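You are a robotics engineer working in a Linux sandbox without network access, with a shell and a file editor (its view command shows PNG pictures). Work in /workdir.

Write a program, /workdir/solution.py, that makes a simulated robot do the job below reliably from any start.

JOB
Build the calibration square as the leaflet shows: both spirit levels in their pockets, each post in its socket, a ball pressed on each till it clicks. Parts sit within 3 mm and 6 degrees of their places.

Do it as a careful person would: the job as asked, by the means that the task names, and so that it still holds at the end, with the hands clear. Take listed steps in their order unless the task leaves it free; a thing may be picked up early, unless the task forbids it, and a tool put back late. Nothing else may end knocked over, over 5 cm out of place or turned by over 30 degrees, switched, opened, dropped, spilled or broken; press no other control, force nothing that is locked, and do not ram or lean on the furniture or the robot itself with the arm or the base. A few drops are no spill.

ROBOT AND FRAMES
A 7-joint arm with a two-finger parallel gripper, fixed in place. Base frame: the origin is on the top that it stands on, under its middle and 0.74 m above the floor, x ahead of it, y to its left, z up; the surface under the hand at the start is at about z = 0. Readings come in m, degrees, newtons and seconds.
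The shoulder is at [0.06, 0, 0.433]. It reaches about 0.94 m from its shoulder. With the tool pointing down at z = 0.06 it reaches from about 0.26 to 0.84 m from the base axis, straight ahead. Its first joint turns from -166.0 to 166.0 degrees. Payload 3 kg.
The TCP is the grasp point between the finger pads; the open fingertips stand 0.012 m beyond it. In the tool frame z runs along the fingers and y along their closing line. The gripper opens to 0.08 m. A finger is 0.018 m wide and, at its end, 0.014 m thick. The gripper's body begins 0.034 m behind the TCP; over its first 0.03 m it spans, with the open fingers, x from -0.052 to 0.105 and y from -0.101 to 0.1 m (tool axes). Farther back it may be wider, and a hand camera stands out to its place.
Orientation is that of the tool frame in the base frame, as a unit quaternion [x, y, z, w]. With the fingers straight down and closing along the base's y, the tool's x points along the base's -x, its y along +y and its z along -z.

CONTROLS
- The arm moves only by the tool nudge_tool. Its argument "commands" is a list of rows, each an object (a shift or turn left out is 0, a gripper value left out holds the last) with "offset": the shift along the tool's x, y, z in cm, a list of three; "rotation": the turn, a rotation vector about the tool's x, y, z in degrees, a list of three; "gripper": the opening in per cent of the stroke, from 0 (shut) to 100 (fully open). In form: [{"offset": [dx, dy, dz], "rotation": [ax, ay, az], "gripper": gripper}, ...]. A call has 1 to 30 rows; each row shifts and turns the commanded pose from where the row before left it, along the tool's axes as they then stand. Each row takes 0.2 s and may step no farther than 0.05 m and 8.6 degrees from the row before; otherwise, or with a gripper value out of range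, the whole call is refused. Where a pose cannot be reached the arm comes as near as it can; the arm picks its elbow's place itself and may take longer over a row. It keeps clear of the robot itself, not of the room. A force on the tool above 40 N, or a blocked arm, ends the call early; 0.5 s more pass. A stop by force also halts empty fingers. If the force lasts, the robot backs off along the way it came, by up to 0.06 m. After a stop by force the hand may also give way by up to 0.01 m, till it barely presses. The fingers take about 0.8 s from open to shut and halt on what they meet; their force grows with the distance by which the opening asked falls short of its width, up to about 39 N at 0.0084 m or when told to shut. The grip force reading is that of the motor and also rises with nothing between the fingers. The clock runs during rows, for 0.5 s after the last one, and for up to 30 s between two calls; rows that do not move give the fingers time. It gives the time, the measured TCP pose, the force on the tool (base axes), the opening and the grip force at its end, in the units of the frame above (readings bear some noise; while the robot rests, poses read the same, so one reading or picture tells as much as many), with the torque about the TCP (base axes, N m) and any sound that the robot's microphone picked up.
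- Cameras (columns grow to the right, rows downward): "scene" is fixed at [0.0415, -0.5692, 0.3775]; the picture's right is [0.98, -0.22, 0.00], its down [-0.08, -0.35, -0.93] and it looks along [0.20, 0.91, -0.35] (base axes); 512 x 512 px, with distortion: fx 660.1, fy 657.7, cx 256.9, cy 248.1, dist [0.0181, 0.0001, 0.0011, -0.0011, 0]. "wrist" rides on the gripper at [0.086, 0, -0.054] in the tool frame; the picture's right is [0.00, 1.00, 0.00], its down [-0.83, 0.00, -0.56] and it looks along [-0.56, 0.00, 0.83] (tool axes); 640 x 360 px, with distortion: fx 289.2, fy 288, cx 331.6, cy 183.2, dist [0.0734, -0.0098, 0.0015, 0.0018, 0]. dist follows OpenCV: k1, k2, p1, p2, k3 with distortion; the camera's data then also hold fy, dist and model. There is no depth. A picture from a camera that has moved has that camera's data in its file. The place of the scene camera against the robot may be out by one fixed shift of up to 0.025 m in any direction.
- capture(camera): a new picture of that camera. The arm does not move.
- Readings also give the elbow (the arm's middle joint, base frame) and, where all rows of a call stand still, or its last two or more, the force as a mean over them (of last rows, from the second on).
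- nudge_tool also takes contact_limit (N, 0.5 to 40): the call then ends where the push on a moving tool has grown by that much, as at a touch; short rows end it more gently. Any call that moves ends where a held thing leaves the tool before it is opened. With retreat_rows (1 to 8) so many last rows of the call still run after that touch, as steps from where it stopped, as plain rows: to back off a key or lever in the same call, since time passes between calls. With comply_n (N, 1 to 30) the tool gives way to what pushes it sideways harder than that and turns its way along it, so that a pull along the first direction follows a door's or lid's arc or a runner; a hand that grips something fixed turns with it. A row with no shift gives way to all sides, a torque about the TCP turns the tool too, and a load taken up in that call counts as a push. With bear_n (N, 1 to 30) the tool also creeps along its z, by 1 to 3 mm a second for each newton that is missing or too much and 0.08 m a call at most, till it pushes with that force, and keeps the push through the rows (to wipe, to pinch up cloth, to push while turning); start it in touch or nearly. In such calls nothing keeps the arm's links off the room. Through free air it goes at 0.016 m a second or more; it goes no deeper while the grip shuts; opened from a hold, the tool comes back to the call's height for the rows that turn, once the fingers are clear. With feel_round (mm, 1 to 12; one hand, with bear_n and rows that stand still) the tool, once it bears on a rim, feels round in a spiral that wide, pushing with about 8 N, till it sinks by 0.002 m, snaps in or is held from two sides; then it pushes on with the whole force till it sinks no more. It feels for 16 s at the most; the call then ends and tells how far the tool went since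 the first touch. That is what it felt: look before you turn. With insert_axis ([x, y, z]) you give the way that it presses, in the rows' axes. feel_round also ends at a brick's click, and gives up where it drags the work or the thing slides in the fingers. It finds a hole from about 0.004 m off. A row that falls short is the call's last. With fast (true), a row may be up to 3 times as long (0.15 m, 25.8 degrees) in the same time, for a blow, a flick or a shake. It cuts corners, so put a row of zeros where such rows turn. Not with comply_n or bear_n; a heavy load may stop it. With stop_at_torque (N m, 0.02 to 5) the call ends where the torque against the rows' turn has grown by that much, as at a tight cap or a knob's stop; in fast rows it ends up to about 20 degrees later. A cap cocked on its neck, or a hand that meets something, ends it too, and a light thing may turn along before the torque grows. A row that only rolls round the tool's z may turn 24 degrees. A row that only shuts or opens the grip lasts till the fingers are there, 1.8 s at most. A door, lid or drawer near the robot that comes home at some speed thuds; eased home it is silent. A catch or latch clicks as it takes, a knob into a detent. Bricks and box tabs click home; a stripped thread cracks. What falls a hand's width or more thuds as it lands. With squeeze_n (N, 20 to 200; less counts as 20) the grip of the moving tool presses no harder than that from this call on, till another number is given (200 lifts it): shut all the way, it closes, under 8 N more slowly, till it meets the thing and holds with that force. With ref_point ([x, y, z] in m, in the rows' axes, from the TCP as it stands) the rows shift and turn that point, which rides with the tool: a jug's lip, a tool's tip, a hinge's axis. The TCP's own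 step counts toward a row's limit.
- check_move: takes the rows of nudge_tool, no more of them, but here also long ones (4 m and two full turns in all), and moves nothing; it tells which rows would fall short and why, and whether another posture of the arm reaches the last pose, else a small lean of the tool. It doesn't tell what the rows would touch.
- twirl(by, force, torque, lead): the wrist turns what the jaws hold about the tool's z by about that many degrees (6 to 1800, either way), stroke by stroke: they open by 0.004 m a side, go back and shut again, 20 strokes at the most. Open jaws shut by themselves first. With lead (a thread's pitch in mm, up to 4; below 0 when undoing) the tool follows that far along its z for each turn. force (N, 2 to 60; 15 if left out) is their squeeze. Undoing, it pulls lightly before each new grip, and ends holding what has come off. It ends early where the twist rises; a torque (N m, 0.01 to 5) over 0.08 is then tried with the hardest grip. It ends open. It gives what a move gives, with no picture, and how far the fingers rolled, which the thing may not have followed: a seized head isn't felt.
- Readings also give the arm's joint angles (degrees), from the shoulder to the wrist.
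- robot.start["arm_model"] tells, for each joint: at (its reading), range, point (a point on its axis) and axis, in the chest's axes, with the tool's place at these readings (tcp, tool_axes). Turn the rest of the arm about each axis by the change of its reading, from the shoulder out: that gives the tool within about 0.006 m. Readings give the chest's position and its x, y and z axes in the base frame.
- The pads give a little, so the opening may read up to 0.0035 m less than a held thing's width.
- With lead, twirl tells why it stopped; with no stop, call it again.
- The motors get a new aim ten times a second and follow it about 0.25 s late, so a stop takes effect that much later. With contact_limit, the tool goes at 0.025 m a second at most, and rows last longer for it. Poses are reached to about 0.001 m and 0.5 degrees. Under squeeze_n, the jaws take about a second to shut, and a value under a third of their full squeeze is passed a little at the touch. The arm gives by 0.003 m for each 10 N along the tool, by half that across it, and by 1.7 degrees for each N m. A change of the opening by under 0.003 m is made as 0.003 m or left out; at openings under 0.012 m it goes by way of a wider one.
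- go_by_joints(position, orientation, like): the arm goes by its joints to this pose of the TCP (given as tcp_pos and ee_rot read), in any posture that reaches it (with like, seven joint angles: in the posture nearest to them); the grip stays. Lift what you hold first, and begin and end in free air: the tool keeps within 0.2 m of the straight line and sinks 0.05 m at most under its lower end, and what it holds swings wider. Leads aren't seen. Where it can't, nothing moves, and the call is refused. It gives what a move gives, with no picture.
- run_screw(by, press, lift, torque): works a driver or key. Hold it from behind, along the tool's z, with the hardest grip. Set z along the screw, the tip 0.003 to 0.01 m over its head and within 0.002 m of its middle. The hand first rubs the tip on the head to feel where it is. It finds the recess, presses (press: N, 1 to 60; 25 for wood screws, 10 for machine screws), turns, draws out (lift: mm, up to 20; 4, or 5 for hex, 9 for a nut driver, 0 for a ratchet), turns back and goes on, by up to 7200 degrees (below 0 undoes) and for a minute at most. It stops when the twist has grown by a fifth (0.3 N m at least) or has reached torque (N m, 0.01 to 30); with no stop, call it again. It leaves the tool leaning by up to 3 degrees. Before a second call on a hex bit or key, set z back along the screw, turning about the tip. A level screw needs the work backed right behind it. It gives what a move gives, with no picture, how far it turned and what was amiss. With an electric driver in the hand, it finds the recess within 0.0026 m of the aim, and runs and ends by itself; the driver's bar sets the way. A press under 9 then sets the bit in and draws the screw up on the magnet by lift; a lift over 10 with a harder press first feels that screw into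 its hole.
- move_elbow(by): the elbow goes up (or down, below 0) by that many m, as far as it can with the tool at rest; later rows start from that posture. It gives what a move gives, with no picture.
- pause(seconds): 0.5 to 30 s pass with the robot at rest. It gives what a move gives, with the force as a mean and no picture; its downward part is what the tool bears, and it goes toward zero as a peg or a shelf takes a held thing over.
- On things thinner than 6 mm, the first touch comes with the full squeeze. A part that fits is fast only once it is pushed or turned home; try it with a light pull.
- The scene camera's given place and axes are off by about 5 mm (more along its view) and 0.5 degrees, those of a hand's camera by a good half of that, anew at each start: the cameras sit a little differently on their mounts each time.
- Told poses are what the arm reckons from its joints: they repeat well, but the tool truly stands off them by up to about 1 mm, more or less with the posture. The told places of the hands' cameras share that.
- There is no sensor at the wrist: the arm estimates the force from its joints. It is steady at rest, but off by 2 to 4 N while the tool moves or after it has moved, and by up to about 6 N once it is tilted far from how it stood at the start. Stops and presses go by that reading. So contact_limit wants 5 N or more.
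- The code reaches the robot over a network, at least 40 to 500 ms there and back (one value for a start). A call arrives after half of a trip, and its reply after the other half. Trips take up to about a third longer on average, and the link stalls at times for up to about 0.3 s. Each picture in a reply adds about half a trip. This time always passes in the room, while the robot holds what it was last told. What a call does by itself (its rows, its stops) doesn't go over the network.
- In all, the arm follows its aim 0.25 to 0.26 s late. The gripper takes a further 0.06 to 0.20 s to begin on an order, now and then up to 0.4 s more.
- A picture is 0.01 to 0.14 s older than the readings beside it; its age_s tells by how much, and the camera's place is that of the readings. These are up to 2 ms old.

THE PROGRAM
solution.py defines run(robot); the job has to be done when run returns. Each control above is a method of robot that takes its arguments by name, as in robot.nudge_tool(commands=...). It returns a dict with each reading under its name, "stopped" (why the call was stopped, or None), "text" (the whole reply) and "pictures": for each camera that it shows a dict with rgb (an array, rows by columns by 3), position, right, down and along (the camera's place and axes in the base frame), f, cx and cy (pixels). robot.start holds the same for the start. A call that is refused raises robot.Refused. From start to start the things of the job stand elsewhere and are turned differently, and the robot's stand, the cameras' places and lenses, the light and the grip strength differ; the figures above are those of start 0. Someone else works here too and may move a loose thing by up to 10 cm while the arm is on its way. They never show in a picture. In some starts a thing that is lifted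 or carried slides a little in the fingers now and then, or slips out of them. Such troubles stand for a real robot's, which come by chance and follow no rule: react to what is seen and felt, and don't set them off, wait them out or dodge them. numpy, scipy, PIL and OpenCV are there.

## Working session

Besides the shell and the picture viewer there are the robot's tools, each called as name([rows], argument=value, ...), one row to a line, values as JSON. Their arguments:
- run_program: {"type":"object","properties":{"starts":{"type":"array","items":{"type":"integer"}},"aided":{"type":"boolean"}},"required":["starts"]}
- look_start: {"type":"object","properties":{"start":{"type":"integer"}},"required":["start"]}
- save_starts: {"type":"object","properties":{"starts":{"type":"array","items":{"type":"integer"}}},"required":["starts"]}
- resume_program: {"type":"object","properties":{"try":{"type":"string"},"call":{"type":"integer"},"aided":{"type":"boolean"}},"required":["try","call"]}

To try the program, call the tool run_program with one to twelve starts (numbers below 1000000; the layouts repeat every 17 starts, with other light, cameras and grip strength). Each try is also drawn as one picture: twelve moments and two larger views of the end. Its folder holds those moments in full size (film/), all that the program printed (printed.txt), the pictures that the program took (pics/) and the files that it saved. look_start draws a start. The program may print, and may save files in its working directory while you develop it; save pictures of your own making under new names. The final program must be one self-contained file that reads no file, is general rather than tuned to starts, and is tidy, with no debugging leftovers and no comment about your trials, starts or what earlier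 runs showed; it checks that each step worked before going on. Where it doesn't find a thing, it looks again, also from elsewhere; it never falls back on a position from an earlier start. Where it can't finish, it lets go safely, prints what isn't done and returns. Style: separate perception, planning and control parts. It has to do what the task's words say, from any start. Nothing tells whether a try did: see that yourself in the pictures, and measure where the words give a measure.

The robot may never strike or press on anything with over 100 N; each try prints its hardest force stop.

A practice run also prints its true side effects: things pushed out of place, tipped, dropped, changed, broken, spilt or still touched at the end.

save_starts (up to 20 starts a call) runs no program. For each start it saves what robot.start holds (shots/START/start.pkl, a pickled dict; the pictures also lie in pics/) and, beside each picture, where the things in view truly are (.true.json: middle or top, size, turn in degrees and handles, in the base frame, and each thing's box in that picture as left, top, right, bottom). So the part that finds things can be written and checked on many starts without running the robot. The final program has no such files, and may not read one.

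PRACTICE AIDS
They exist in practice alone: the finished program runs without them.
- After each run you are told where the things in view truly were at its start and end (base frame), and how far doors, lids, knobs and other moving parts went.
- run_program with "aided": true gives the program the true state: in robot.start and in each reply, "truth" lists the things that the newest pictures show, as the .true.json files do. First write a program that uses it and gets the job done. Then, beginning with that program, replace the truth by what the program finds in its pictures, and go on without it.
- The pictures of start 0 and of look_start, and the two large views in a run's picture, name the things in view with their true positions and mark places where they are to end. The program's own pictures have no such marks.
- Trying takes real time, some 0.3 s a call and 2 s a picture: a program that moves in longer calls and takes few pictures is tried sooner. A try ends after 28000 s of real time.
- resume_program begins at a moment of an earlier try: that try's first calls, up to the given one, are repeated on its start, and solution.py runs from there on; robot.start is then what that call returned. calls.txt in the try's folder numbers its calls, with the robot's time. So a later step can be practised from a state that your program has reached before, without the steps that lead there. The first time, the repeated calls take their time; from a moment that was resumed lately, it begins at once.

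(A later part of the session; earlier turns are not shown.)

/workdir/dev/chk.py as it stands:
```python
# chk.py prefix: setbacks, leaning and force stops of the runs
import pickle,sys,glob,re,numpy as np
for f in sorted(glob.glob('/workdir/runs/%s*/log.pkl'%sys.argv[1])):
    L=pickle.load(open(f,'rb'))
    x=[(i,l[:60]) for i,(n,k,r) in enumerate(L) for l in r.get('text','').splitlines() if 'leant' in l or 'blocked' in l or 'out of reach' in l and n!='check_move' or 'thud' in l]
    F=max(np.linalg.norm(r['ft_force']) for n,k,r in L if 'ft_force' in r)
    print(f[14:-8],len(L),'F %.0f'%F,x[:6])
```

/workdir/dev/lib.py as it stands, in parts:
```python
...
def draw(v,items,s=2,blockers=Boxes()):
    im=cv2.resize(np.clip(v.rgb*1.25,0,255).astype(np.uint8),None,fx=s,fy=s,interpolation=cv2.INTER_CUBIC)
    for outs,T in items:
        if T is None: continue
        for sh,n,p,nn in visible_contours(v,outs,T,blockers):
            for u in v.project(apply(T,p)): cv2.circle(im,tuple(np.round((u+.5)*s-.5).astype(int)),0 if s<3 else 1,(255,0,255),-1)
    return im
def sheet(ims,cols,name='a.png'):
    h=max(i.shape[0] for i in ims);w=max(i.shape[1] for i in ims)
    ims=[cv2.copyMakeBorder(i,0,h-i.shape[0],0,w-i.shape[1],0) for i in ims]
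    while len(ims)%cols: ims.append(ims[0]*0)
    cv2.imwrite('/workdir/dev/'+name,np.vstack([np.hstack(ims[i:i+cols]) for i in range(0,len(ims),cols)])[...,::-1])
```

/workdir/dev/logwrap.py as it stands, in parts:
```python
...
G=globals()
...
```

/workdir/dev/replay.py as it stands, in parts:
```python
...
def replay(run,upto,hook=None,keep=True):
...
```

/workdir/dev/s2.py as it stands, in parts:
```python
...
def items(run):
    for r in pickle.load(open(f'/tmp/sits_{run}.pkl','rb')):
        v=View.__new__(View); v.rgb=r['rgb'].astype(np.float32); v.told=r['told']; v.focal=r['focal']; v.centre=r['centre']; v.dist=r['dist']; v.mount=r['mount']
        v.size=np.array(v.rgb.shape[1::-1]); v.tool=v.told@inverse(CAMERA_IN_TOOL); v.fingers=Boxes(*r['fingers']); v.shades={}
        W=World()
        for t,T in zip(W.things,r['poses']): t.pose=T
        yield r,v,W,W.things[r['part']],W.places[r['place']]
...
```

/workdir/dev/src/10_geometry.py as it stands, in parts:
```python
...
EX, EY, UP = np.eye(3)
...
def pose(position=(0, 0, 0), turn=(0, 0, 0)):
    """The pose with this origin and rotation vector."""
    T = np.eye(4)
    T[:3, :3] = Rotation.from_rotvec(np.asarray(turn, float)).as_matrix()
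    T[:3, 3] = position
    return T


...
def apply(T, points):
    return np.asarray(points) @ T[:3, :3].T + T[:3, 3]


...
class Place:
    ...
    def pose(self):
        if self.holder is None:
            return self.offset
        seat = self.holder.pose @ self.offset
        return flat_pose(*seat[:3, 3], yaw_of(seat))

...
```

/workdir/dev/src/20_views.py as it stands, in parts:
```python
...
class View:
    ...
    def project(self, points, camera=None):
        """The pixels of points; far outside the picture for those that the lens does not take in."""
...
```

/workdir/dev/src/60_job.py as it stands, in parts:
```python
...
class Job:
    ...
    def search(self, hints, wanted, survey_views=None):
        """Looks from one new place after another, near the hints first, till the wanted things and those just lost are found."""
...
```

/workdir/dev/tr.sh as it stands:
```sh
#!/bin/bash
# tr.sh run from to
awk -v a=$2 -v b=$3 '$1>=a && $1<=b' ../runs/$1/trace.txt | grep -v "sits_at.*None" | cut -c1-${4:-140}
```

View /workdir/runs/028_start91/film.png

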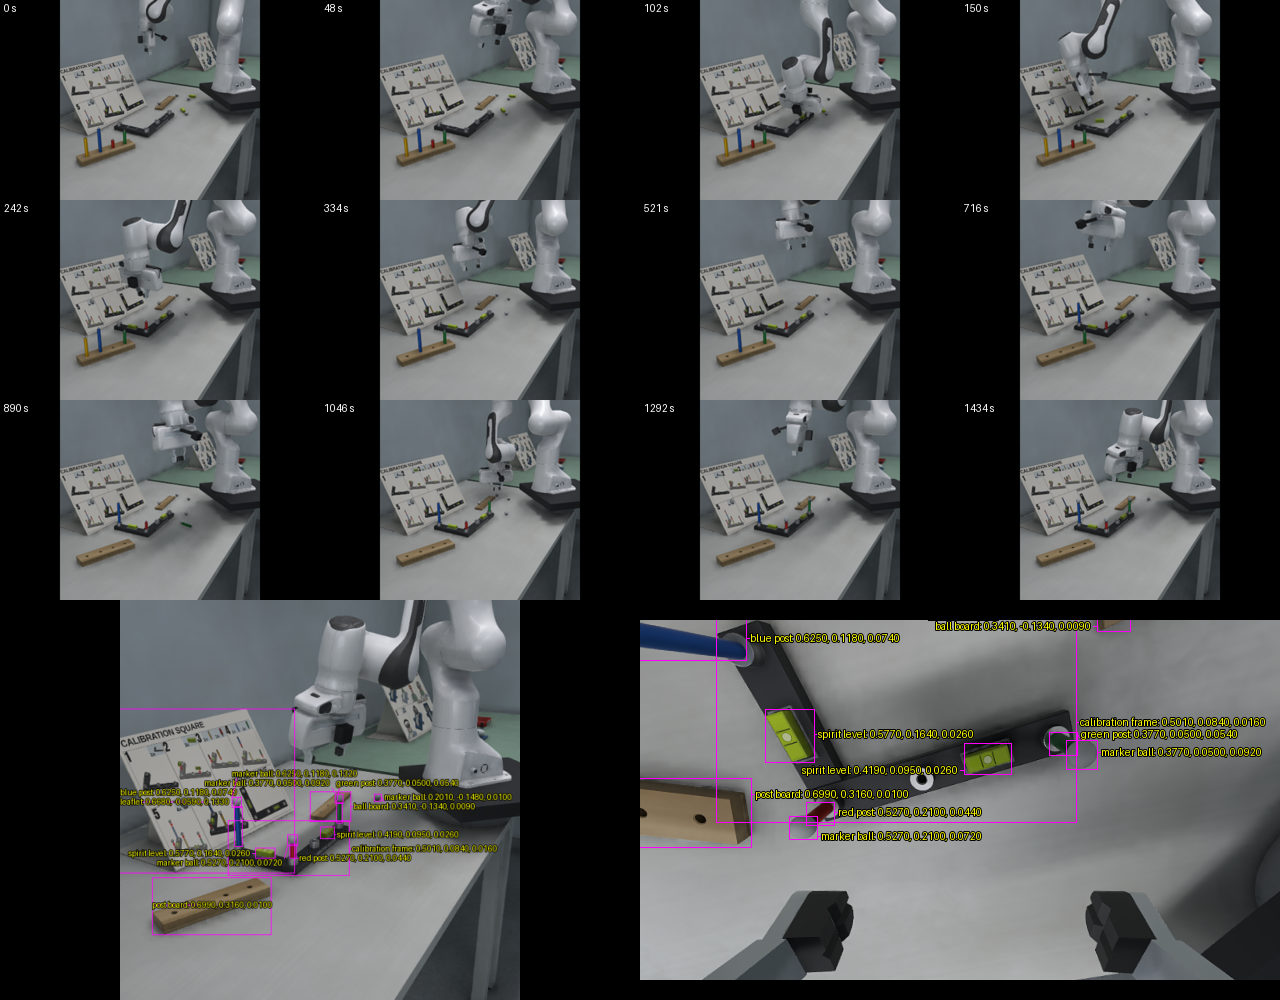

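```bash
cd /workdir/dev; python calls.py 028_start91 172 181 | cut -c1-175; bash tr.sh 028_start91 160 181 120 | tail -7; python - <<'E'
import glob,re,numpy as np
S={}
for f in sorted(glob.glob('/workdir/runs/02[2-8]*/trace.txt')):
    kind=None; cum=[]
    for l in open(f):
        m=re.search(r'plan_pick (?:\w+ )?(level|post|ball) c',l)
        if m: kind=m[1]; cum=[]
        m=re.search(r'fit_hold sup (\S+) seen \S+ d \[(.*?)\]',l)
        if m: cum.append(float(m[2].split()[2]))
        if 'put done' in l and kind: S.setdefault(kind,[]).append((round(sum(cum),1),0)); cum=[]
        elif ('slipped' in l or 'left the tool' in l) and kind: S.setdefault(kind,[]).append((round(sum(cum),1),1)); cum=[]; kind=None
for k,v in S.items():
    v=np.array(v); print(k,len(v),'drops',int(v[:,1].sum()),'slide seen before drop',v[v[:,1]==1,0].tolist(),'| slides without drop',sorted(v[(v[:,1]==0)&(abs(v[:,0])>2.5),0].tolist()))
E
grep -n "^POST_LENGTH\|^SPIGOT\|PIN\b.*=\|^FINGERTIP\|STROKE.*=" src/10_geometry.py | head
```

```text
172 go_by_joints  tcp [683.2 139.9 160.5] F [1.3, -1.8, -1.3] w 0.0118 t 267.6  
173 go_by_joints  tcp [650.3 145.1 139.9] F [0.4, -1.4, 0.6] w 0.0118 t 268.7  
174 go_by_joints  tcp [616.3 149.1 139.5] F [0.4, -0.1, 0.0] w 0.0118 t 269.7  
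175 go_by_joints  tcp [580.3 150.6 140.5] F [0.7, 0.1, -0.4] w 0.0118 t 270.8  
176 go_by_joints  tcp [543.5 151.1 140.2] F [-0.3, 0.4, -0.3] w 0.0118 t 271.9  
177 go_by_joints  tcp [504.8 149.  139.4] F [-0.5, -1.5, -0.4] w 0.0118 t 273.0  
178 go_by_joints  tcp [466.3 145.4 155.6] F [0.4, 0.0, -1.7] w 0.0118 t 274.0  
179 capture tool [466.3 146.2 154.8]
180 check_move every row is in reach
181 nudge_tool 2 rows sum [-0.78 -1.1   0.17] lim None grip None tcp [466.1 145.2 155.1] F [0.5, -0.7, -2.1] w 0.0 t 275.2 stopped in row 1: the held thing left the tool; the 

 160 track yellow post n2 sup 0.93 seen 0.74 d [ 0.5  0.1 -0.2] turn [-0.1 -0.   0. ] 
 162 track yellow post n3 sup 0.94 seen 0.61 d [-0.   0.1  0.5] turn [ 0.1 -0.2 -0. ] 
 165 fit_hold sup 0.94 seen 0.76 d [ 0.4  0.9 -0. ] turn [ 0.4  0.5 -0. ] 
 165 take done width 11.8 
 179 fit_hold sup 0.87 seen 0.90 d [1.1 0.5 6.8] turn [-0.4  0.4  0.1] 
 180 track frame n1 sup 0.84 seen 0.23 d [ 3.2 -0.2 -0.5] turn [0.  0.  0.2] 
 180 put SETBACK things lie otherwise than planned
level 163 drops 3 slide seen before drop [2.2, 0.0, 3.2] | slides without drop [3.6, 4.1, 8.3]
post 290 drops 20 slide seen before drop [0.0, 0.0, 0.0, 0.0, 0.3, 0.0, 0.0, 0.0, 0.1, -0.1, 0.0, -0.1, 0.1, 0.0, 0.3, 0.0, 0.0, -0.2, 0.0, 0.0] | slides without drop [2.9, 3.8, 4.6, 4.9, 5.1, 6.2, 13.3, 14.4, 14.8, 15.7, 16.5]
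ball 293 drops 8 slide seen before drop [0.1, 0.0, 0.0, 0.1, 0.1, 0.0, 0.0, 0.4] | slides without drop [2.6, 3.0, 3.8, 40.7]
172:STROKE = 0.08
173:FINGERTIP = 0.012
323:POST_LENGTH = {"red": 0.03, "yellow": 0.07, "blue": 0.09, "green": 0.05}
324:POST_RADIUS, SPIGOT, PIN = 0.006, 0.013, 0.007
```

```bash
cd /workdir/dev; for r in 027 028; do OMP_NUM_THREADS=1 python chk.py $r | grep -v "\[\]$" | cut -c1-200; done; OMP_NUM_THREADS=1 python chk.py 02[78] | awk '{print $4}' | sort -n | tail -3 | xargs; n=$(grep "did not go in" ../runs/028_start97/trace.txt | head -1 | awk '{print $1}'); bash tr.sh 028_start97 $((n-36)) $((n+32)) 120 | head -30; grep -n "SETBACK\|plan_pick ball" ../runs/028_start94/trace.txt | cut -c1-130
```

```text
027_start78 491 F 22 [(263, 'heard: thud')]
027_start82 576 F 18 [(356, 'heard: thud')]
027_start85 537 F 20 [(216, 'heard: thud')]
028_start68 752 F 23 [(374, 'heard: thud')]
028_start91 881 F 16 [(184, 'heard: thud, thud')]
24 24 24
 230 fit_hold sup 0.93 seen 0.68 d [0.1 0.  0. ] turn [ 0.  -0.2 -0. ] 
 231 track red post n1 sup 0.47 seen 1.00 d [-2.1 -0.3 -0.1] turn [ 0.1 -0.3 -0. ] 
 233 fit_hold sup 0.86 seen 0.66 d [-0.1 -0.  -0. ] turn [-0.   0.1  0. ] 
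 233 track red post n2 sup 0.41 seen 1.00 d [-0.5  0.7  0.1] turn [ 0.2  0.1 -0. ] 
 235 fit_hold sup 0.91 seen 0.68 d [0.1 0.  0. ] turn [-0. -0. -0.] 
 235 track red post n3 sup 0.43 seen 0.85 d [-0.2  0.4  0.1] turn [ 0.3  0.2 -0. ] 
 256 _insert SETBACK the ball did not go in
 256 put SETBACK the ball did not go in
 261 fit_hold sup 0.88 seen 0.68 d [-0.   0.  -0.1] turn [ 0.  -0.2  0. ] 
 263 fit_hold sup 0.94 seen 0.65 d [ 0. -0.  0.] turn [ 0.  -0.2  0. ] 
 265 fit_hold sup 0.95 seen 0.66 d [-0. -0. -0.] turn [-0.  -0.1  0. ] 
 265 update_world 4 views missing [] 
 271 fit_hold sup 0.84 seen 0.66 d [0.1 0.  0. ] turn [-0. -0.  0.] 
 272 track red post n1 sup 0.78 seen 1.00 d [ 1.1 -0.2  0.1] turn [-0.1 -0.1 -0. ] 
 274 fit_hold sup 0.94 seen 0.65 d [ 0. -0. -0.] turn [ 0. -0.  0.] 
 274 track red post n2 sup 0.78 seen 1.00 d [ 0.1 -0.   0.3] turn [ 0.1 -0.1 -0. ] 
 276 fit_hold sup 0.94 seen 0.65 d [ 0.1  0.  -0. ] turn [-0.   0.2 -0. ] 
 276 track red post n3 sup 0.81 seen 0.85 d [-0.1 -0.2  0.1] turn [-0.5  0.1  0. ] 
114: 278 plan_pick ball c0.4 at [0.396 0.027 0.014] yaw 135 tilt 0 open 27 rise 0 -> None (3s)
117: 286 take SETBACK the ball is turned otherwise than it seemed
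118: 287 plan_pick ball c0.8 at [ 0.276 -0.034  0.015] yaw 180 tilt 8 open 27 rise 31 -> None (3s)
132: 320 plan_pick ball c0.5 at [ 0.256 -0.085  0.016] yaw 135 tilt 20 open 27 rise 20 -> None 
146: 363 plan_pick ball c0.8 at [0.581 0.064 0.015] yaw 120 tilt -8 open 27 rise 8 -> None 
160: 399 plan_pick ball c0.8 at [0.394 0.027 0.016] yaw -48 tilt 8 open 27 rise 8 -> None (9s)
163: 408 take SETBACK the ball is turned otherwise than it seemed
164: 409 plan_pick ball c0.5 at [0.394 0.025 0.015] yaw 135 tilt 8 open 27 rise 8 -> None 
```

```bash
cd /workdir/dev; cat > q8.py <<'E'
from lib import *
import replay as R_,io,contextlib
run=sys.argv[1]; calls=list(map(int,sys.argv[2:])); ims=[]
def hook(G,R):
    old=G['track']
    def tr(w,t,V):
        f=old(w,t,V)
        if R.i in calls:
            v=V[-1]; im=draw(v,[(t.outlines[:1],f.pose)],5); u=(v.project(apply(f.pose,0.02*UP))*5).astype(int); a=np.clip(u-200,0,None); ims.append(im[a[1]:a[1]+400,a[0]:a[0]+400])
            sys.stderr.write('%d %.2f %s\n'%(R.i,f.support,(f.pose[:3,3]*1e3).round(1)))
        return f
    G['track']=tr
with contextlib.redirect_stdout(io.StringIO()): R_.replay(run,max(calls)+1,hook,False)
sheet(ims,3)
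E
OMP_NUM_THREADS=1 python q8.py 028_start97 231 233 235 272 274 276; sed -n '/^def make_post/,/^def make_ball/p' src/10_geometry.py | head -20
```

```text
def make_post(colour):
    rods = ((POST_RADIUS, 0, POST_LENGTH[colour]), (0.0038, -SPIGOT, 0), (0.0022, POST_LENGTH[colour], POST_LENGTH[colour] + PIN))
    outlines = [Outline(rod(*size), shade) for size, shade in zip(rods, (colour, "any", "any"))]
    return Thing(f"{colour} post", "post", colour, outlines, sum((cylinder_boxes(*size) for size in rods), Boxes()))


def make_level():
    return Thing("spirit level", "level", "lime", [Outline(rounded_box(LEVEL_HALF, 0.001), "lime")], Boxes([pose()], [LEVEL_HALF]))


def make_ball():231 0.47 [259.2 120.6  32.1]
233 0.41 [258.7 121.3  32.2]
235 0.43 [258.5 121.7  32.3]
272 0.78 [263.6 124.3  32.4]
274 0.78 [263.7 124.3  32.7]
276 0.81 [263.6 124.   32.8]
```

View /workdir/dev/a.png

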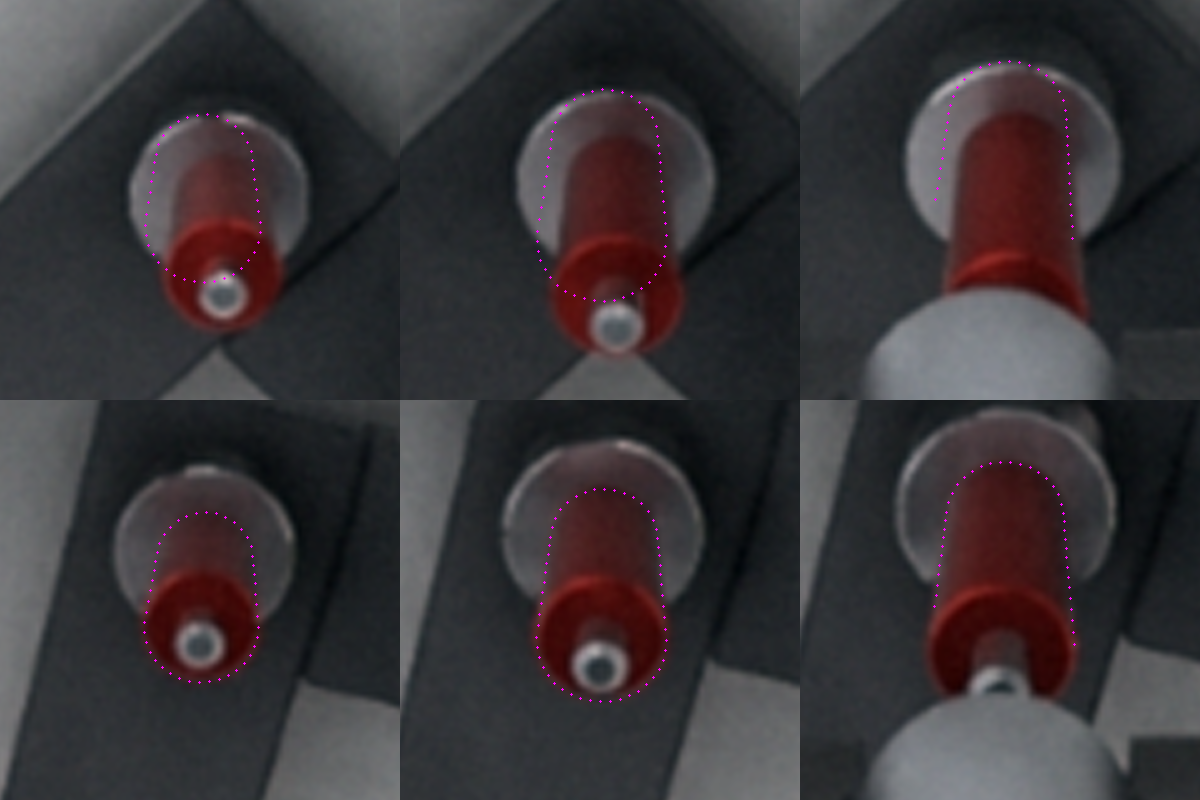

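```bash
cd /workdir/dev; wc -l src/*.py; cat src/34_tracking.py
```

```text
   439 src/10_geometry.py
   234 src/20_views.py
   126 src/30_finding.py
   340 src/32_parts.py
   169 src/34_tracking.py
   159 src/40_planning.py
    77 src/42_looking.py
   278 src/44_grasping.py
   114 src/50_control.py
   191 src/52_hand.py
   137 src/60_job.py
  2264 total
# ----- Keeping the world up to date -----

def refit(world, thing, views, guess):
    """A thing's fit to the views near the pose `guess`, or None if they show too little of that place."""
    blockers, middle = occluders(world, thing), apply(guess, thing.body.poses[0, :3, 3])
    showing = views if thing is world.frame else best_views(views, middle, blockers, 4 if thing in world.parts else 12)
    if sum(sharpness(view.eye, middle) for view in showing) < 0.5:
        return None
    if thing in world.parts:
        fit = fit_part(world, thing, showing, guess)
    else:
        fit = fit_outlines(showing, thing.outlines, flat_pose(*guess[:2, 3], 0, yaw_of(guess)), [0.004, 0.004, 0.0003, 0, 0, 0.03], blockers, (5, 3, 2))
    return fit if fit.seen * len(showing) > 0.35 else None


def check_thing(world, thing, views):
    """Refines a thing's pose from the views that show it; forgets the pose if they show that it is not there."""
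    fit = refit(world, thing, views, thing.pose)
    if fit is None:
        return
    if fit.support < {"ball": BALL_LIKE, "level": 0.6, "post": 0.5}.get(thing.kind, 0.4):
        thing.forget()
    elif thing in world.parts:
        thing.pose = turned_as_seen(world, thing, best_views(views, thing.middle, occluders(world, thing), 4), fit.pose)
    else:
        thing.pose = fit.pose


def is_in(part, T, place):
    """Whether a part in the pose T is in this place. A post can stand that near only in its socket."""
    seat = place.pose
    askew = max(lean_of(T), np.arcsin(abs(T[:3, 0] @ seat[:3, 1])) if part.kind == "level" else 0)
    return gap_between(T, seat) < {"level": 0.003, "post": 0.006, "ball": 0.006}[part.kind] and askew < np.radians(6)


def sits_at(world, part, place, view):
    """Whether one view shows the part in the place; None if it cannot tell."""
    fit = refit(world, part, [view], place.holder.pose @ place.offset)
    least_support = 0.85 if part.kind == "level" else 0.35
    if fit is None or (part.kind == "post" and 0 < fit.support < least_support):
        return None
    return bool(fit.support > least_support and is_in(part, fit.pose, place))


def check_place(world, place, views):
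    """Frees a place that the views show without its part, and notes a missing part that they show in it."""
    part = place.occupant or next((part for part in place.parts if part in world.missing and part.last_seen is not None), None)
    if part is None or not place.ready or any(other.pose is not None and other is not part and gap_between(other.pose, place.pose) < 0.01 for other in place.parts):
        return
    showing = best_views(views, place.pose[:3, 3], occluders(world, part), 4)
    verdicts = [sits_at(world, part, place, view) for view in showing]
    if part.place is place and verdicts.count(False) >= 2 and verdicts.count(True) <= (part.kind == "level"):
        part.forget()
    elif part.place is None and part.kind != "post" and verdicts.count(True) > max(1, verdicts.count(False)):
        part.pose = turned_as_seen(world, part, showing, place.pose)
        part.place = place if part.kind != "ball" and lean_of(part.pose) < 0.1 else None


def update_world(world, views, calibrate=False):
    """Checks the known things against fresh views and looks in them for the others."""
    if world.frame.pose is not None and not calibrate:
        check_thing(world, world.frame, views)
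    if world.frame.pose is None or calibrate:
        find_frame(world, views, calibrate)
    if world.frame.pose is None:
        return
    if world.leaflet.pose is None:
        find_leaflet(world, views)
    world.settle()
    for thing in [world.post_board, world.ball_board] + world.parts:
        if thing.pose is not None and thing.place is None:
            check_thing(world, thing, views)
    for place in world.places:
        check_place(world, place, views)
    if world.post_board.pose is None or world.ball_board.pose is None:
        find_boards(world, views)
    for part in sorted(world.levels + list(world.posts.values()), key=lambda part: -POST_LENGTH.get(part.colour, 0)):
        if part in world.missing:
            find_coloured(world, part, views)
        if part.pose is not None and part.place is None:
            part.place = next((place for place in world.places if part in place.parts and not place.occupant and is_in(part, part.pose, place)), None)
    world.settle()
    lost_balls = [ball for ball in world.balls if ball in world.missing]
    if lost_balls:
        find_balls(world, lost_balls, views)


def is_gone(world, thing, view):
    """Whether this view plainly does not show a thing where it was. At a flat angle, the frame's bars show better than its sockets."""
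    fit = refit(world, thing, [view], thing.pose)
    if fit is None or fit.support >= (0.35 if thing.kind == "ball" else 0.25):
        return False
    return thing is not world.frame or fit_outlines([view], BAR_OUTLINES, thing.pose, [0.003, 0.003, 0, 0, 0, 0.02], occluders(world, thing)).support < 0.4


def in_any_shade(outlines):
    """These outlines, to be fitted to edges of any kind: less choosy, but true where a part's flank mirrors the room."""
    return [outline._replace(shade="any") for outline in outlines]


def track(world, thing, views):
    """A finer fit of the thing that the hand is nearing, to the views from its way. It keeps its spin about its own axis."""
    start, blockers = thing.pose, occluders(world, thing)
    if thing.kind == "ball":
        rough = fit_part(world, thing, views[:2], start)
        fine = fit_outlines(views[1:], thing.outlines[:1], rough.pose, [0.001] * 3 + [0] * 3, blockers, (4, 2.5, 2)) if views[1:] else rough
        return rough._replace(pose=fine.pose)
    flat = thing not in world.parts or (thing.kind == "level" and np.abs(start[2, 1:3]).max() > 0.999)
    turns = [0, 0, 0.05] if flat else [0.015, 0.015, 0] if lean_of(start) < np.radians(8) else [0.03, 0.03, 0.05]
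    return fit_outlines(views, thing.outlines[:1] if thing in world.parts else thing.outlines, start,
                        [0.003, 0.003, 0.001] + turns, blockers, (7, 4, 2.5, 2))


def lies_as_thought(world, part, views):
    """Whether these near views agree on which side a part turns up. If not, the part's pose is put right."""
    seen = turned_as_seen(world, part, views, part.pose)
    agree = seen[:3, 2] @ part.pose[:3, 2] > np.cos(np.radians(25))
    part.pose = part.pose if agree else seen
    return agree


def colour_cover(view, part, poses):
    """For each pose, how many pixels of the part's colour its outline covers, less a share of all that it covers."""
    mask, covers = view.mask(part.colour), []
    for T in poses:
        ring = cv2.convexHull(view.project(apply(T, part.outlines[0].points)).astype(np.float32))
        shape = cv2.fillConvexPoly(np.zeros(mask.shape, np.uint8), np.round(8 * ring).astype(np.int32), 1, shift=3)
        covers.append((cv2.mean(mask, shape)[0] - 0.15) * cv2.countNonZero(shape))
    return np.array(covers)


def slipped_poses(view, hold, down):
    """The likeliest poses that a held part may have come to: slid, swung down round the grip, or shifted along its length."""
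    part, start, grip, closing = hold.part, view.tool @ hold.offset, view.tool[:3, 3], view.tool[:3, 1]
    if part.kind == "ball":
        return [shifted(start, drop * down) for drop in np.arange(-0.006, 0.007, 0.003)]
    poses, swings, length = [], [start], start[:3, 0 if part.kind == "level" else 2]
    if abs(length @ down) < 0.9 and abs(length @ closing) < 0.5:
        middle = apply(start, part.body.poses[0, :3, 3])
        pivot = middle + (grip - middle) @ length * length
        axis = np.copysign(1, np.cross(middle - pivot, down) @ closing) * closing
        swings = [pose(pivot, angle * axis) @ shifted(start, -pivot) for angle in np.radians(np.arange(0, 49, 3))]
        poses = [shifted(start, shift * length) for shift in np.arange(-0.012, 0.013, 0.002)]
    poses += [shifted(T, drop * down) for T in swings for drop in np.arange(0, 0.022, 0.002)]
    poses = [T for T in poses if part.body.at(T).distance(grip[None])[0] < FINGERTIP]
    return [poses[k] for k in np.argsort(-colour_cover(view, part, poses))[:6]]


def fit_hold(view, hold):
    """How a part now sits between the fingers, and the support for that. It is taken to have stayed put unless it plainly has not."""
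    part, start, closing = hold.part, view.tool @ hold.offset, view.tool[:3, 1]
    outlines = part.outlines if part.kind == "ball" else in_any_shade(part.outlines)
    down = unit((UP @ closing) * closing - UP)
    axes = np.column_stack([np.cross(closing, down), closing, down])

    def fit_from(T, slide, swing):
        return fit_outlines([view], outlines, T, [0.0004, 0.001, slide, 0.02, swing, 0.02], reaches=(5, 3, 2), axes=axes)

    stayed, moved = fit_from(start, 0.0004, 0.015), [fit_from(T, 0.002, 0.03) for T in slipped_poses(view, hold, down)]
    fits = [stayed] + [fit for fit in moved if fit.support > WELL_SEEN]
    strain = [6 * gap_between(start, fit.pose) + 0.2 * np.linalg.norm(turn_between(start, fit.pose)) for fit in fits]
    merit = np.array([fit.support + 0.07 * (fit is stayed) for fit in fits]) - strain
    if part.kind != "ball":
        cover = colour_cover(view, part, [fit.pose for fit in fits])
        merit += cover / max(cover.max(), 200)
    fit = fits[merit.argmax()]
    return fit._replace(pose=inverse(view.tool) @ fit.pose)
```

```bash
cd /workdir/dev; cat src/60_job.py
```

```text
# =============================================================================================
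# The job
# =============================================================================================

class Job:
    """Looks the table over, fills the places in the leaflet's order, and checks the work."""

    LOOKS_A_ROUND, ROUNDS = 3, 6
    TRIES_A_PLACE = 15

    def __init__(self, robot):
        self.arm, self.world = Arm(robot), World()
        self.hand = Hand(self.arm, self.world)
        self.avoided = []
        self.tries = dict.fromkeys(self.world.places, 0)
        self.once_filled = set()

    @contextmanager
    def noting_setbacks(self, doing):
        try:
            yield
        except Setback as setback:
            print(f"{doing}: {setback}.")

    def survey(self):
        """Looks all round from high up, then from wherever that tells most."""
        views, tools = [self.arm.look()], panorama(self.arm.tool)
        self.arm.slide(shifted(self.arm.aim, (tools[0] - self.arm.aim)[:3, 3]), step=0.04)
        for tool, joints, reached in zip(tools, *solve_joints(np.array(tools))):
            with self.noting_setbacks("Looking round"):
                if reached:
                    self.arm.follow([joints], tool)
                    views.append(self.arm.look())
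        update_world(self.world, views, calibrate=True)
        self.search([], self.world.things, views)

    def search(self, hints, wanted, survey_views=None):
        """Looks from one new place after another, near the hints first, till the wanted things and those just lost are found."""
        world, arm, surveying = self.world, self.arm, survey_views is not None
        if world.hold is None and arm.opening < STROKE - 0.005:
            arm.grip(STROKE)
        views = survey_views or [arm.look().past(world.hold)]
        for done in range(self.ROUNDS):
            lost = [thing for thing in world.missing if thing in wanted or thing.last_seen is not None]
            if done > surveying and not lost:
                break
            where = hints + [thing.last_seen for thing in lost if thing.last_seen is not None]
            for lookout in plan_looks(world, views, where if done < self.ROUNDS // 2 else [], arm.joints, self.LOOKS_A_ROUND):
                with self.noting_setbacks("Looking round"):
                    self.hand.travel(lookout.joints, lookout.tool)
                    views.append(self.hand.look())
            update_world(world, views, calibrate=surveying)
        for thing in world.things:
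            thing.last_seen = None

    def open_places(self):
        """The places that are still to fill and whose holders stand ready, in their order."""
        return [place for place in self.world.places if place.occupant is None and place.ready and self.tries[place] < self.TRIES_A_PLACE]

    def work_at(self, place):
        """Brings a part to the place, or a step nearer to it."""
        world = self.world
        if world.hold is None:
            way = plan_pick(world, place, self.avoided)
            if way is None:
                self.tries[place] += self.TRIES_A_PLACE // 3
                raise Setback("no part for it is in reach")
            self.attempt(self.hand.take, way)
        way = way_to_put(world, world.hold, place, self.avoided) if world.hold.part in place.parts else None
        if way is not None:
            self.attempt(self.hand.put, way)
        else:
            self.set_down()
            self.search([self.arm.tool[:3, 3]], [])

    def set_down(self):
        way = way_to_stopover(self.world, self.world.hold, free_spots(self.world), self.avoided)
        if way is None:
            raise Setback("there is nowhere to put the part")
        self.attempt(self.hand.put, way)
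        self.avoided.append((way.tool, Setback.blame))

    def attempt(self, step, way):
        """Takes a step along a way; a way that fails is shunned from then on."""
        try:
            step(way)
        except Setback as setback:
            self.avoided.append((way.tool, setback.blame))
            raise

    def build(self):
        """Fills the open places. One that was given up is tried again when another has been filled, for that may have made room."""
        while self.open_places():
            place = self.open_places()[0]
            self.tries[place] += 1
            try:
                self.work_at(place)
            except Setback as setback:
                print(f"At {place.name}: {setback}.")
                self.recover(place, setback)
            if place.occupant is not None and place not in self.once_filled:
                self.once_filled.add(place)
                self.tries = {other: min(count, 2 * self.TRIES_A_PLACE // 3) for other, count in self.tries.items()}

    def recover(self, place, setback):
        """Backs off and, unless all is plain, looks how things stand."""
        spot = self.arm.tool[:3, 3]
        with self.noting_setbacks("Backing off"):
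            self.hand.back_off()
            if isinstance(setback, Mismatch):
                return
            self.hand.rise()
        self.search([spot], place.parts + [place.holder])

    def let_go(self):
        """Sets down whatever is still in the hand, and takes the hand away."""
        for _ in range(3):
            with self.noting_setbacks("Letting go"):
                self.hand.back_off()
                if self.world.hold is not None:
                    self.set_down()
                self.hand.rise()
                return

    def run(self):
        self.survey()
        while self.open_places():
            self.build()
            self.search([place.pose[:3, 3] for place in self.world.places if place.occupant and place.ready], [])
        self.let_go()
        for place in self.world.places:
            if place.occupant is None or not place.ready:
                print(f"Not done: {place.name}.")


def run(robot):
    Job(robot).run()
```

```bash
cd /workdir/dev; cat src/50_control.py src/52_hand.py
```

```text
# =============================================================================================
# Control
# =============================================================================================

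class Setback(Exception):
    """A step did not work out; the job looks at how things stand and tries again. `blame` adds to the cost of the way taken."""
    blame = 3.0


class Mismatch(Setback):
    """Things have been seen to lie otherwise than planned; the job only has to plan anew."""
    blame = 0.3


class Unreachable(Mismatch):
    """The arm cannot go the way that was planned."""
    blame = np.inf


class Arm:
    """The robot's controls in terms of tool poses in the base frame."""

    MAX_ROWS = 30

    def __init__(self, robot):
        self.robot = robot
        self.reply = robot.start
        self.aim = self.tool
        self.camera = Camera()
        self.clicks = 0

    @property
    def tool(self):
        return pose(self.reply["tcp_pos"], Rotation.from_quat(self.reply["ee_rot"]).as_rotvec())

    @property
    def joints(self):
        return np.radians(self.reply["joint angles"])

    @property
    def opening(self):
        return self.reply["grip_width"]

    @property
    def force(self):
        return np.array(self.reply.get("mean force", self.reply["ft_force"]))

    @property
    def hampered(self):
        """Whether the last move ended early because of the arm itself, not of a touch of the hand."""
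        return "out of reach" in self.reply["text"] or "arm was blocked" in self.reply["text"]

    def _send(self, control, **arguments):
        """Makes one call; tells whether it ran to its end."""
        try:
            self.reply = getattr(self.robot, control)(**arguments)
        except self.robot.Refused as refusal:
            raise Unreachable(f"the robot refused: {refusal}") from None
        self.clicks += sum(line.startswith("heard") and ("snap" in line or "click" in line) for line in self.reply["text"].splitlines())
        return not self.reply["stopped"] and not self.hampered

    def look(self):
        """A new view. It also tells where the tool is, more finely than the readings; later moves count from there."""
        view = self.camera.view(self.robot.capture(camera="wrist")["pictures"]["wrist"], self.opening)
        self.aim = view.tool
        return view

    def follow(self, route, goal):
        """Goes by the joints through the postures of a route, in short legs, and ends at the pose `goal`."""
        stops = [self.joints]
        for posture in route:
            legs = int(np.ceil(np.max(np.abs(posture - stops[-1]) / np.radians([45, 35, 60, 45, 90, 60, 200]))))
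            if np.abs(posture - stops[-1]).max() > np.radians(1):
                stops += list(np.linspace(stops[-1], posture, legs + 1)[1:])
        tools = [link_frames(posture)[-1] for posture in stops[1:-1]] + [goal]
        for posture, tool in zip(stops[1:] or stops, tools):
            arrived = self._send("go_by_joints", position=tool[:3, 3].tolist(), like=np.degrees(posture).tolist(),
                                 orientation=Rotation.from_matrix(tool[:3, :3]).as_quat().tolist())
            self.aim = tool if arrived else self.tool
            if not arrived:
                raise Setback(f"the arm stopped on its way: {self.reply['stopped']}")

    def _rows(self, goals, step):
        rows = []
        for start, goal in zip([self.aim, *goals], goals):
            turn, shift = turn_between(start, goal), goal[:3, 3] - start[:3, 3]
            count = int(max(1, np.ceil(np.linalg.norm(shift) / step), np.ceil(np.linalg.norm(turn) / np.radians(5))))
            rows += [{"offset": (100 * shift / count @ (start @ pose(turn=turn * k / count))[:3, :3]).tolist(),
                      "rotation": np.degrees(turn / count).tolist()} for k in range(count)]
        return rows

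    def can_slide(self, *goals):
        return "would fall short: row" not in self.robot.check_move(commands=self._rows(goals, 0.015)[:self.MAX_ROWS])["text"]

    def slide(self, *goals, step=0.015, touch=None):
        """Moves the tool along straight lines, `step` per row; tells whether it got through untouched."""
        rows, limit = self._rows(goals, step), {} if touch is None else {"contact_limit": touch}
        for first in range(0, len(rows), self.MAX_ROWS):
            if not self._send("nudge_tool", commands=rows[first:first + self.MAX_ROWS], **limit):
                self.aim = self.tool
                return False
        self.aim = goals[-1]
        return True

    def feel_round(self):
        """Bears down lightly and feels round in a spiral till the held part sinks into its hole."""
        self.slide(shifted(self.aim, -0.001 * UP))
        self._send("nudge_tool", commands=[{}] * 5, bear_n=4, feel_round=4, insert_axis=(-UP @ self.aim[:3, :3]).tolist())
        self.aim = self.tool

    def grip(self, opening):
        self._send("nudge_tool", commands=[{"gripper": 100 * min(opening / STROKE, 1)}])


class Hand:
    """Takes parts and puts them in, steering by the wrist camera. Each step raises a Setback if it did not work."""

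    TOUCH, BUMP, HARDEST_PRESS = 6.0, 10.0, 34.0
    HOPS = 0.0015 * np.array([(1, 0), (-1, 0), (0, 1), (0, -1), (1, 1), (1, -1), (-1, 1), (-1, -1), (2, 0), (-2, 0)])
    OVERREACH = {"level": 0.0, "post": 0.006, "ball": 0.002}
    ROUTE_MARGINS = (0.024, 0.015, 0.008)
    SAFE_HEIGHT = 0.2

    def __init__(self, arm, world):
        self.arm, self.world = arm, world
        self.way = None
        self.disputed = {}

    @property
    def boxes(self):
        return hand_boxes(self.world, self.arm.opening)

    def travel(self, joints, tool, low=False):
        for margin in self.ROUTE_MARGINS:
            route = plan_route(self.arm.joints, joints, self.boxes, obstacles(self.world), margin, low)
            if route is not None:
                return self.arm.follow(route, tool)
        raise Setback("there is no free route")

    def rise(self):
        """Goes up to where the hand is over all parts, wherever they may be."""
        if self.arm.tool[2, 3] < self.SAFE_HEIGHT - 0.01:
            joints = raised_posture(self.arm.joints, self.SAFE_HEIGHT)
            self.travel(joints, link_frames(joints)[-1])

    def look(self):
        """A view past the held part, whose seat in the fingers is measured anew."""
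        self.check_hold()
        view, hold = self.arm.look(), self.world.hold
        if hold is not None:
            fit = fit_hold(view, hold)
            hold.offset = fit.pose if fit.support > 0.3 else hold.offset
        return view.past(hold)

    def check_hold(self):
        hold = self.world.hold
        if hold is not None and self.arm.opening < hold.width / 2:
            hold.part.last_seen, self.world.hold = self.arm.tool[:3, 3], None
            raise Setback(f"the {hold.part.name} slipped out of the fingers")

    def _expect(self, things, view):
        """Sees that these things are still where they were."""
        gone = [thing for thing in things if is_gone(self.world, thing, view)]
        for thing in gone:
            if thing.place is None:
                thing.forget()
        if gone:
            raise Setback(f"the {gone[0].name} is no longer where it was")

    def _arrive(self, way):
        """Goes to the hover of a way, and sees there that the loose things round it have not been moved."""
        self.travel(way.joints, way.stop(1), low=self.world.hold is not None)
        self.way, view = way, self.look()
        loose = [thing for thing in self.world.things if thing.pose is not None and thing.place is None and thing is not self.world.leaflet]
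        self._expect([thing for thing in loose if np.linalg.norm(thing.middle - way.tool[:3, 3]) < 0.2], view)
        if not self.arm.can_slide(way.stop(0), way.tool):
            raise Unreachable("the arm cannot go down here")
        return view

    def _lower(self, *goals):
        if not self.arm.slide(*goals, touch=self.BUMP):
            self.check_hold()
            raise Unreachable("the arm cannot go down here") if self.arm.hampered else Setback("the hand met something on its way down")

    def _follow(self, thing, views):
        """Tracks a thing; gives the motion that carries its old pose into the new one."""
        before, fit = thing.pose, track(self.world, thing, views)
        if fit.support < 0.25:
            if thing.place is None:
                thing.forget()
            raise Setback(f"the {thing.name} is not where it seemed to be")
        thing.pose = fit.pose
        if thing is self.world.frame:
            self.world.settle()
        return fit.pose @ inverse(before)

    def _steer(self, tool):
        """Moves the end of the present way, as long as its plan still holds."""
        if gap_between(tool, self.way.tool) > 0.007 or np.linalg.norm(turn_between(tool, self.way.tool)) > np.radians(8):
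            raise Mismatch("things lie otherwise than planned")
        self.way = replace(self.way, tool=tool)

    def take(self, way):
        arm, part = self.arm, way.hold.part
        earlier_views, self.disputed = self.disputed.get(part, []), {}
        arm.grip(way.opening)
        views = [self._arrive(way)]
        self._steer(self._follow(part, views) @ self.way.tool)
        self._lower(self.way.stop(0.25))
        views.append(self.look())
        self._expect([part], views[-1])
        self._steer(self._follow(part, views) @ self.way.tool)
        if not lies_as_thought(self.world, part, earlier_views + views):
            self.disputed = {part: earlier_views + views}
            raise Mismatch(f"the {part.name} is turned otherwise than it seemed")
        self._lower(self.way.stop(0), self.way.tool)
        views.append(self.look())
        self._steer(self._follow(part, views) @ self.way.tool)
        miss = (inverse(arm.aim) @ self.way.tool)[:3, 3]
        if abs(miss[1]) > 0.0006:
            self._lower(arm.aim @ pose(miss[1] * EY))
        offset = inverse(arm.aim) @ self.way.tool @ way.hold.offset
        arm.grip(0)
        if not -0.004 < arm.opening - way.hold.width < 0.003:
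            part.forget()
            raise Setback(f"the fingers did not shut on the {part.name}")
        part.pose, self.world.hold = None, replace(way.hold, offset=offset)
        self.way = lowered(self.world, self.way, self.boxes)
        self.back_off()
        self.look()

    def put(self, way):
        place, hold, part = way.place, self.world.hold, way.hold.part
        seat = inverse(place.pose) @ way.tool @ way.hold.offset
        views = [self._arrive(lowered(self.world, way, self.boxes))]
        for share in (0.45, 0, None):
            if place.holder is not None:
                self._expect([place.holder], views[-1])
                self._follow(place.holder, views)
            self._steer(place.pose @ seat @ inverse(hold.offset))
            if share is not None:
                self._lower(self.way.stop(share))
                views.append(self.look())
        hold.chances -= 1
        self._insert(part, place)
        self.arm.grip(way.opening)
        part.pose, self.world.hold = place.pose @ seat, None
        if part in place.parts:
            part.place = place
            self.world.settle()
        self.way = replace(self.way, rise=way.rise, joints=way.joints)
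        self.back_off()
        if part.place is place and sits_at(self.world, part, place, self.look()) is False:
            raise Setback(f"the {part.name} does not seem to sit right")

    def _insert(self, part, place):
        """Lowers the held part till it stands, feeling for the hole if it stands too high; a ball is then pressed onto its pin."""
        arm, seat, clicks = self.arm, self.way.tool, self.arm.clicks
        bottom = shifted(seat, -self.OVERREACH[part.kind] * UP if place.depth else 0)

        def sunk():
            self.check_hold()
            return arm.tool[2, 3] - seat[2, 3] < (min(0.8 * place.depth, 0.006) if place.depth else 0.008)

        arm.slide(bottom, step=0.0015, touch=self.TOUCH)
        if part.kind == "ball" and place.depth:
            first_touch, ahead = arm.aim, flat_pose(0, 0, 0, yaw_of(seat))[:3, :2]
            for hop in self.HOPS:
                if sunk():
                    break
                over = shifted(first_touch, ahead @ hop + 0.003 * UP)
                arm.slide(shifted(arm.aim, 0.003 * UP), over, step=0.002)
                arm.slide(shifted(over, (bottom - over)[2, 3] * UP), step=0.002, touch=self.TOUCH)
        elif place.depth and not sunk():
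            arm.feel_round()
        if not sunk():
            raise Setback(f"the {part.name} did not go in")
        if part.kind == "ball" and place.depth:
            self._press(clicks)

    def _press(self, clicks_before):
        """Presses straight down, a little harder each time, till it clicks. The arm gives twice as much along the tool as across."""
        arm = self.arm
        axes = arm.aim[:3, :3]
        push = -0.002 * axes @ ((0.5, 0.5, 1) * (UP @ axes))
        for _ in range(10):
            if arm.clicks > clicks_before or arm.force[2] > self.HARDEST_PRESS or not arm.slide(shifted(arm.aim, push)):
                break
        if arm.clicks == clicks_before:
            raise Setback("the ball did not click")

    def back_off(self):
        """Goes back along the present way to its hover, with the fingers open unless they hold a part."""
        way, self.way, arm = self.way, None, self.arm
        if way is not None:
            if self.world.hold is None and arm.opening < way.opening - 0.003:
                arm.grip(way.opening)
            clear = shifted(arm.aim, max(0.0, way.stop(0)[2, 3] - arm.aim[2, 3]) * UP)
            elbow_has_room = arm_clearance(solve_joints(way.stop(1)[None], arm.joints)[0], self.world.solids())[0] > 0.004
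            arm.slide(clear, way.stop(1) if elbow_has_room else clear, step=0.008)
            if not elbow_has_room:
                self.travel(way.joints, way.stop(1))
        self.check_hold()
```

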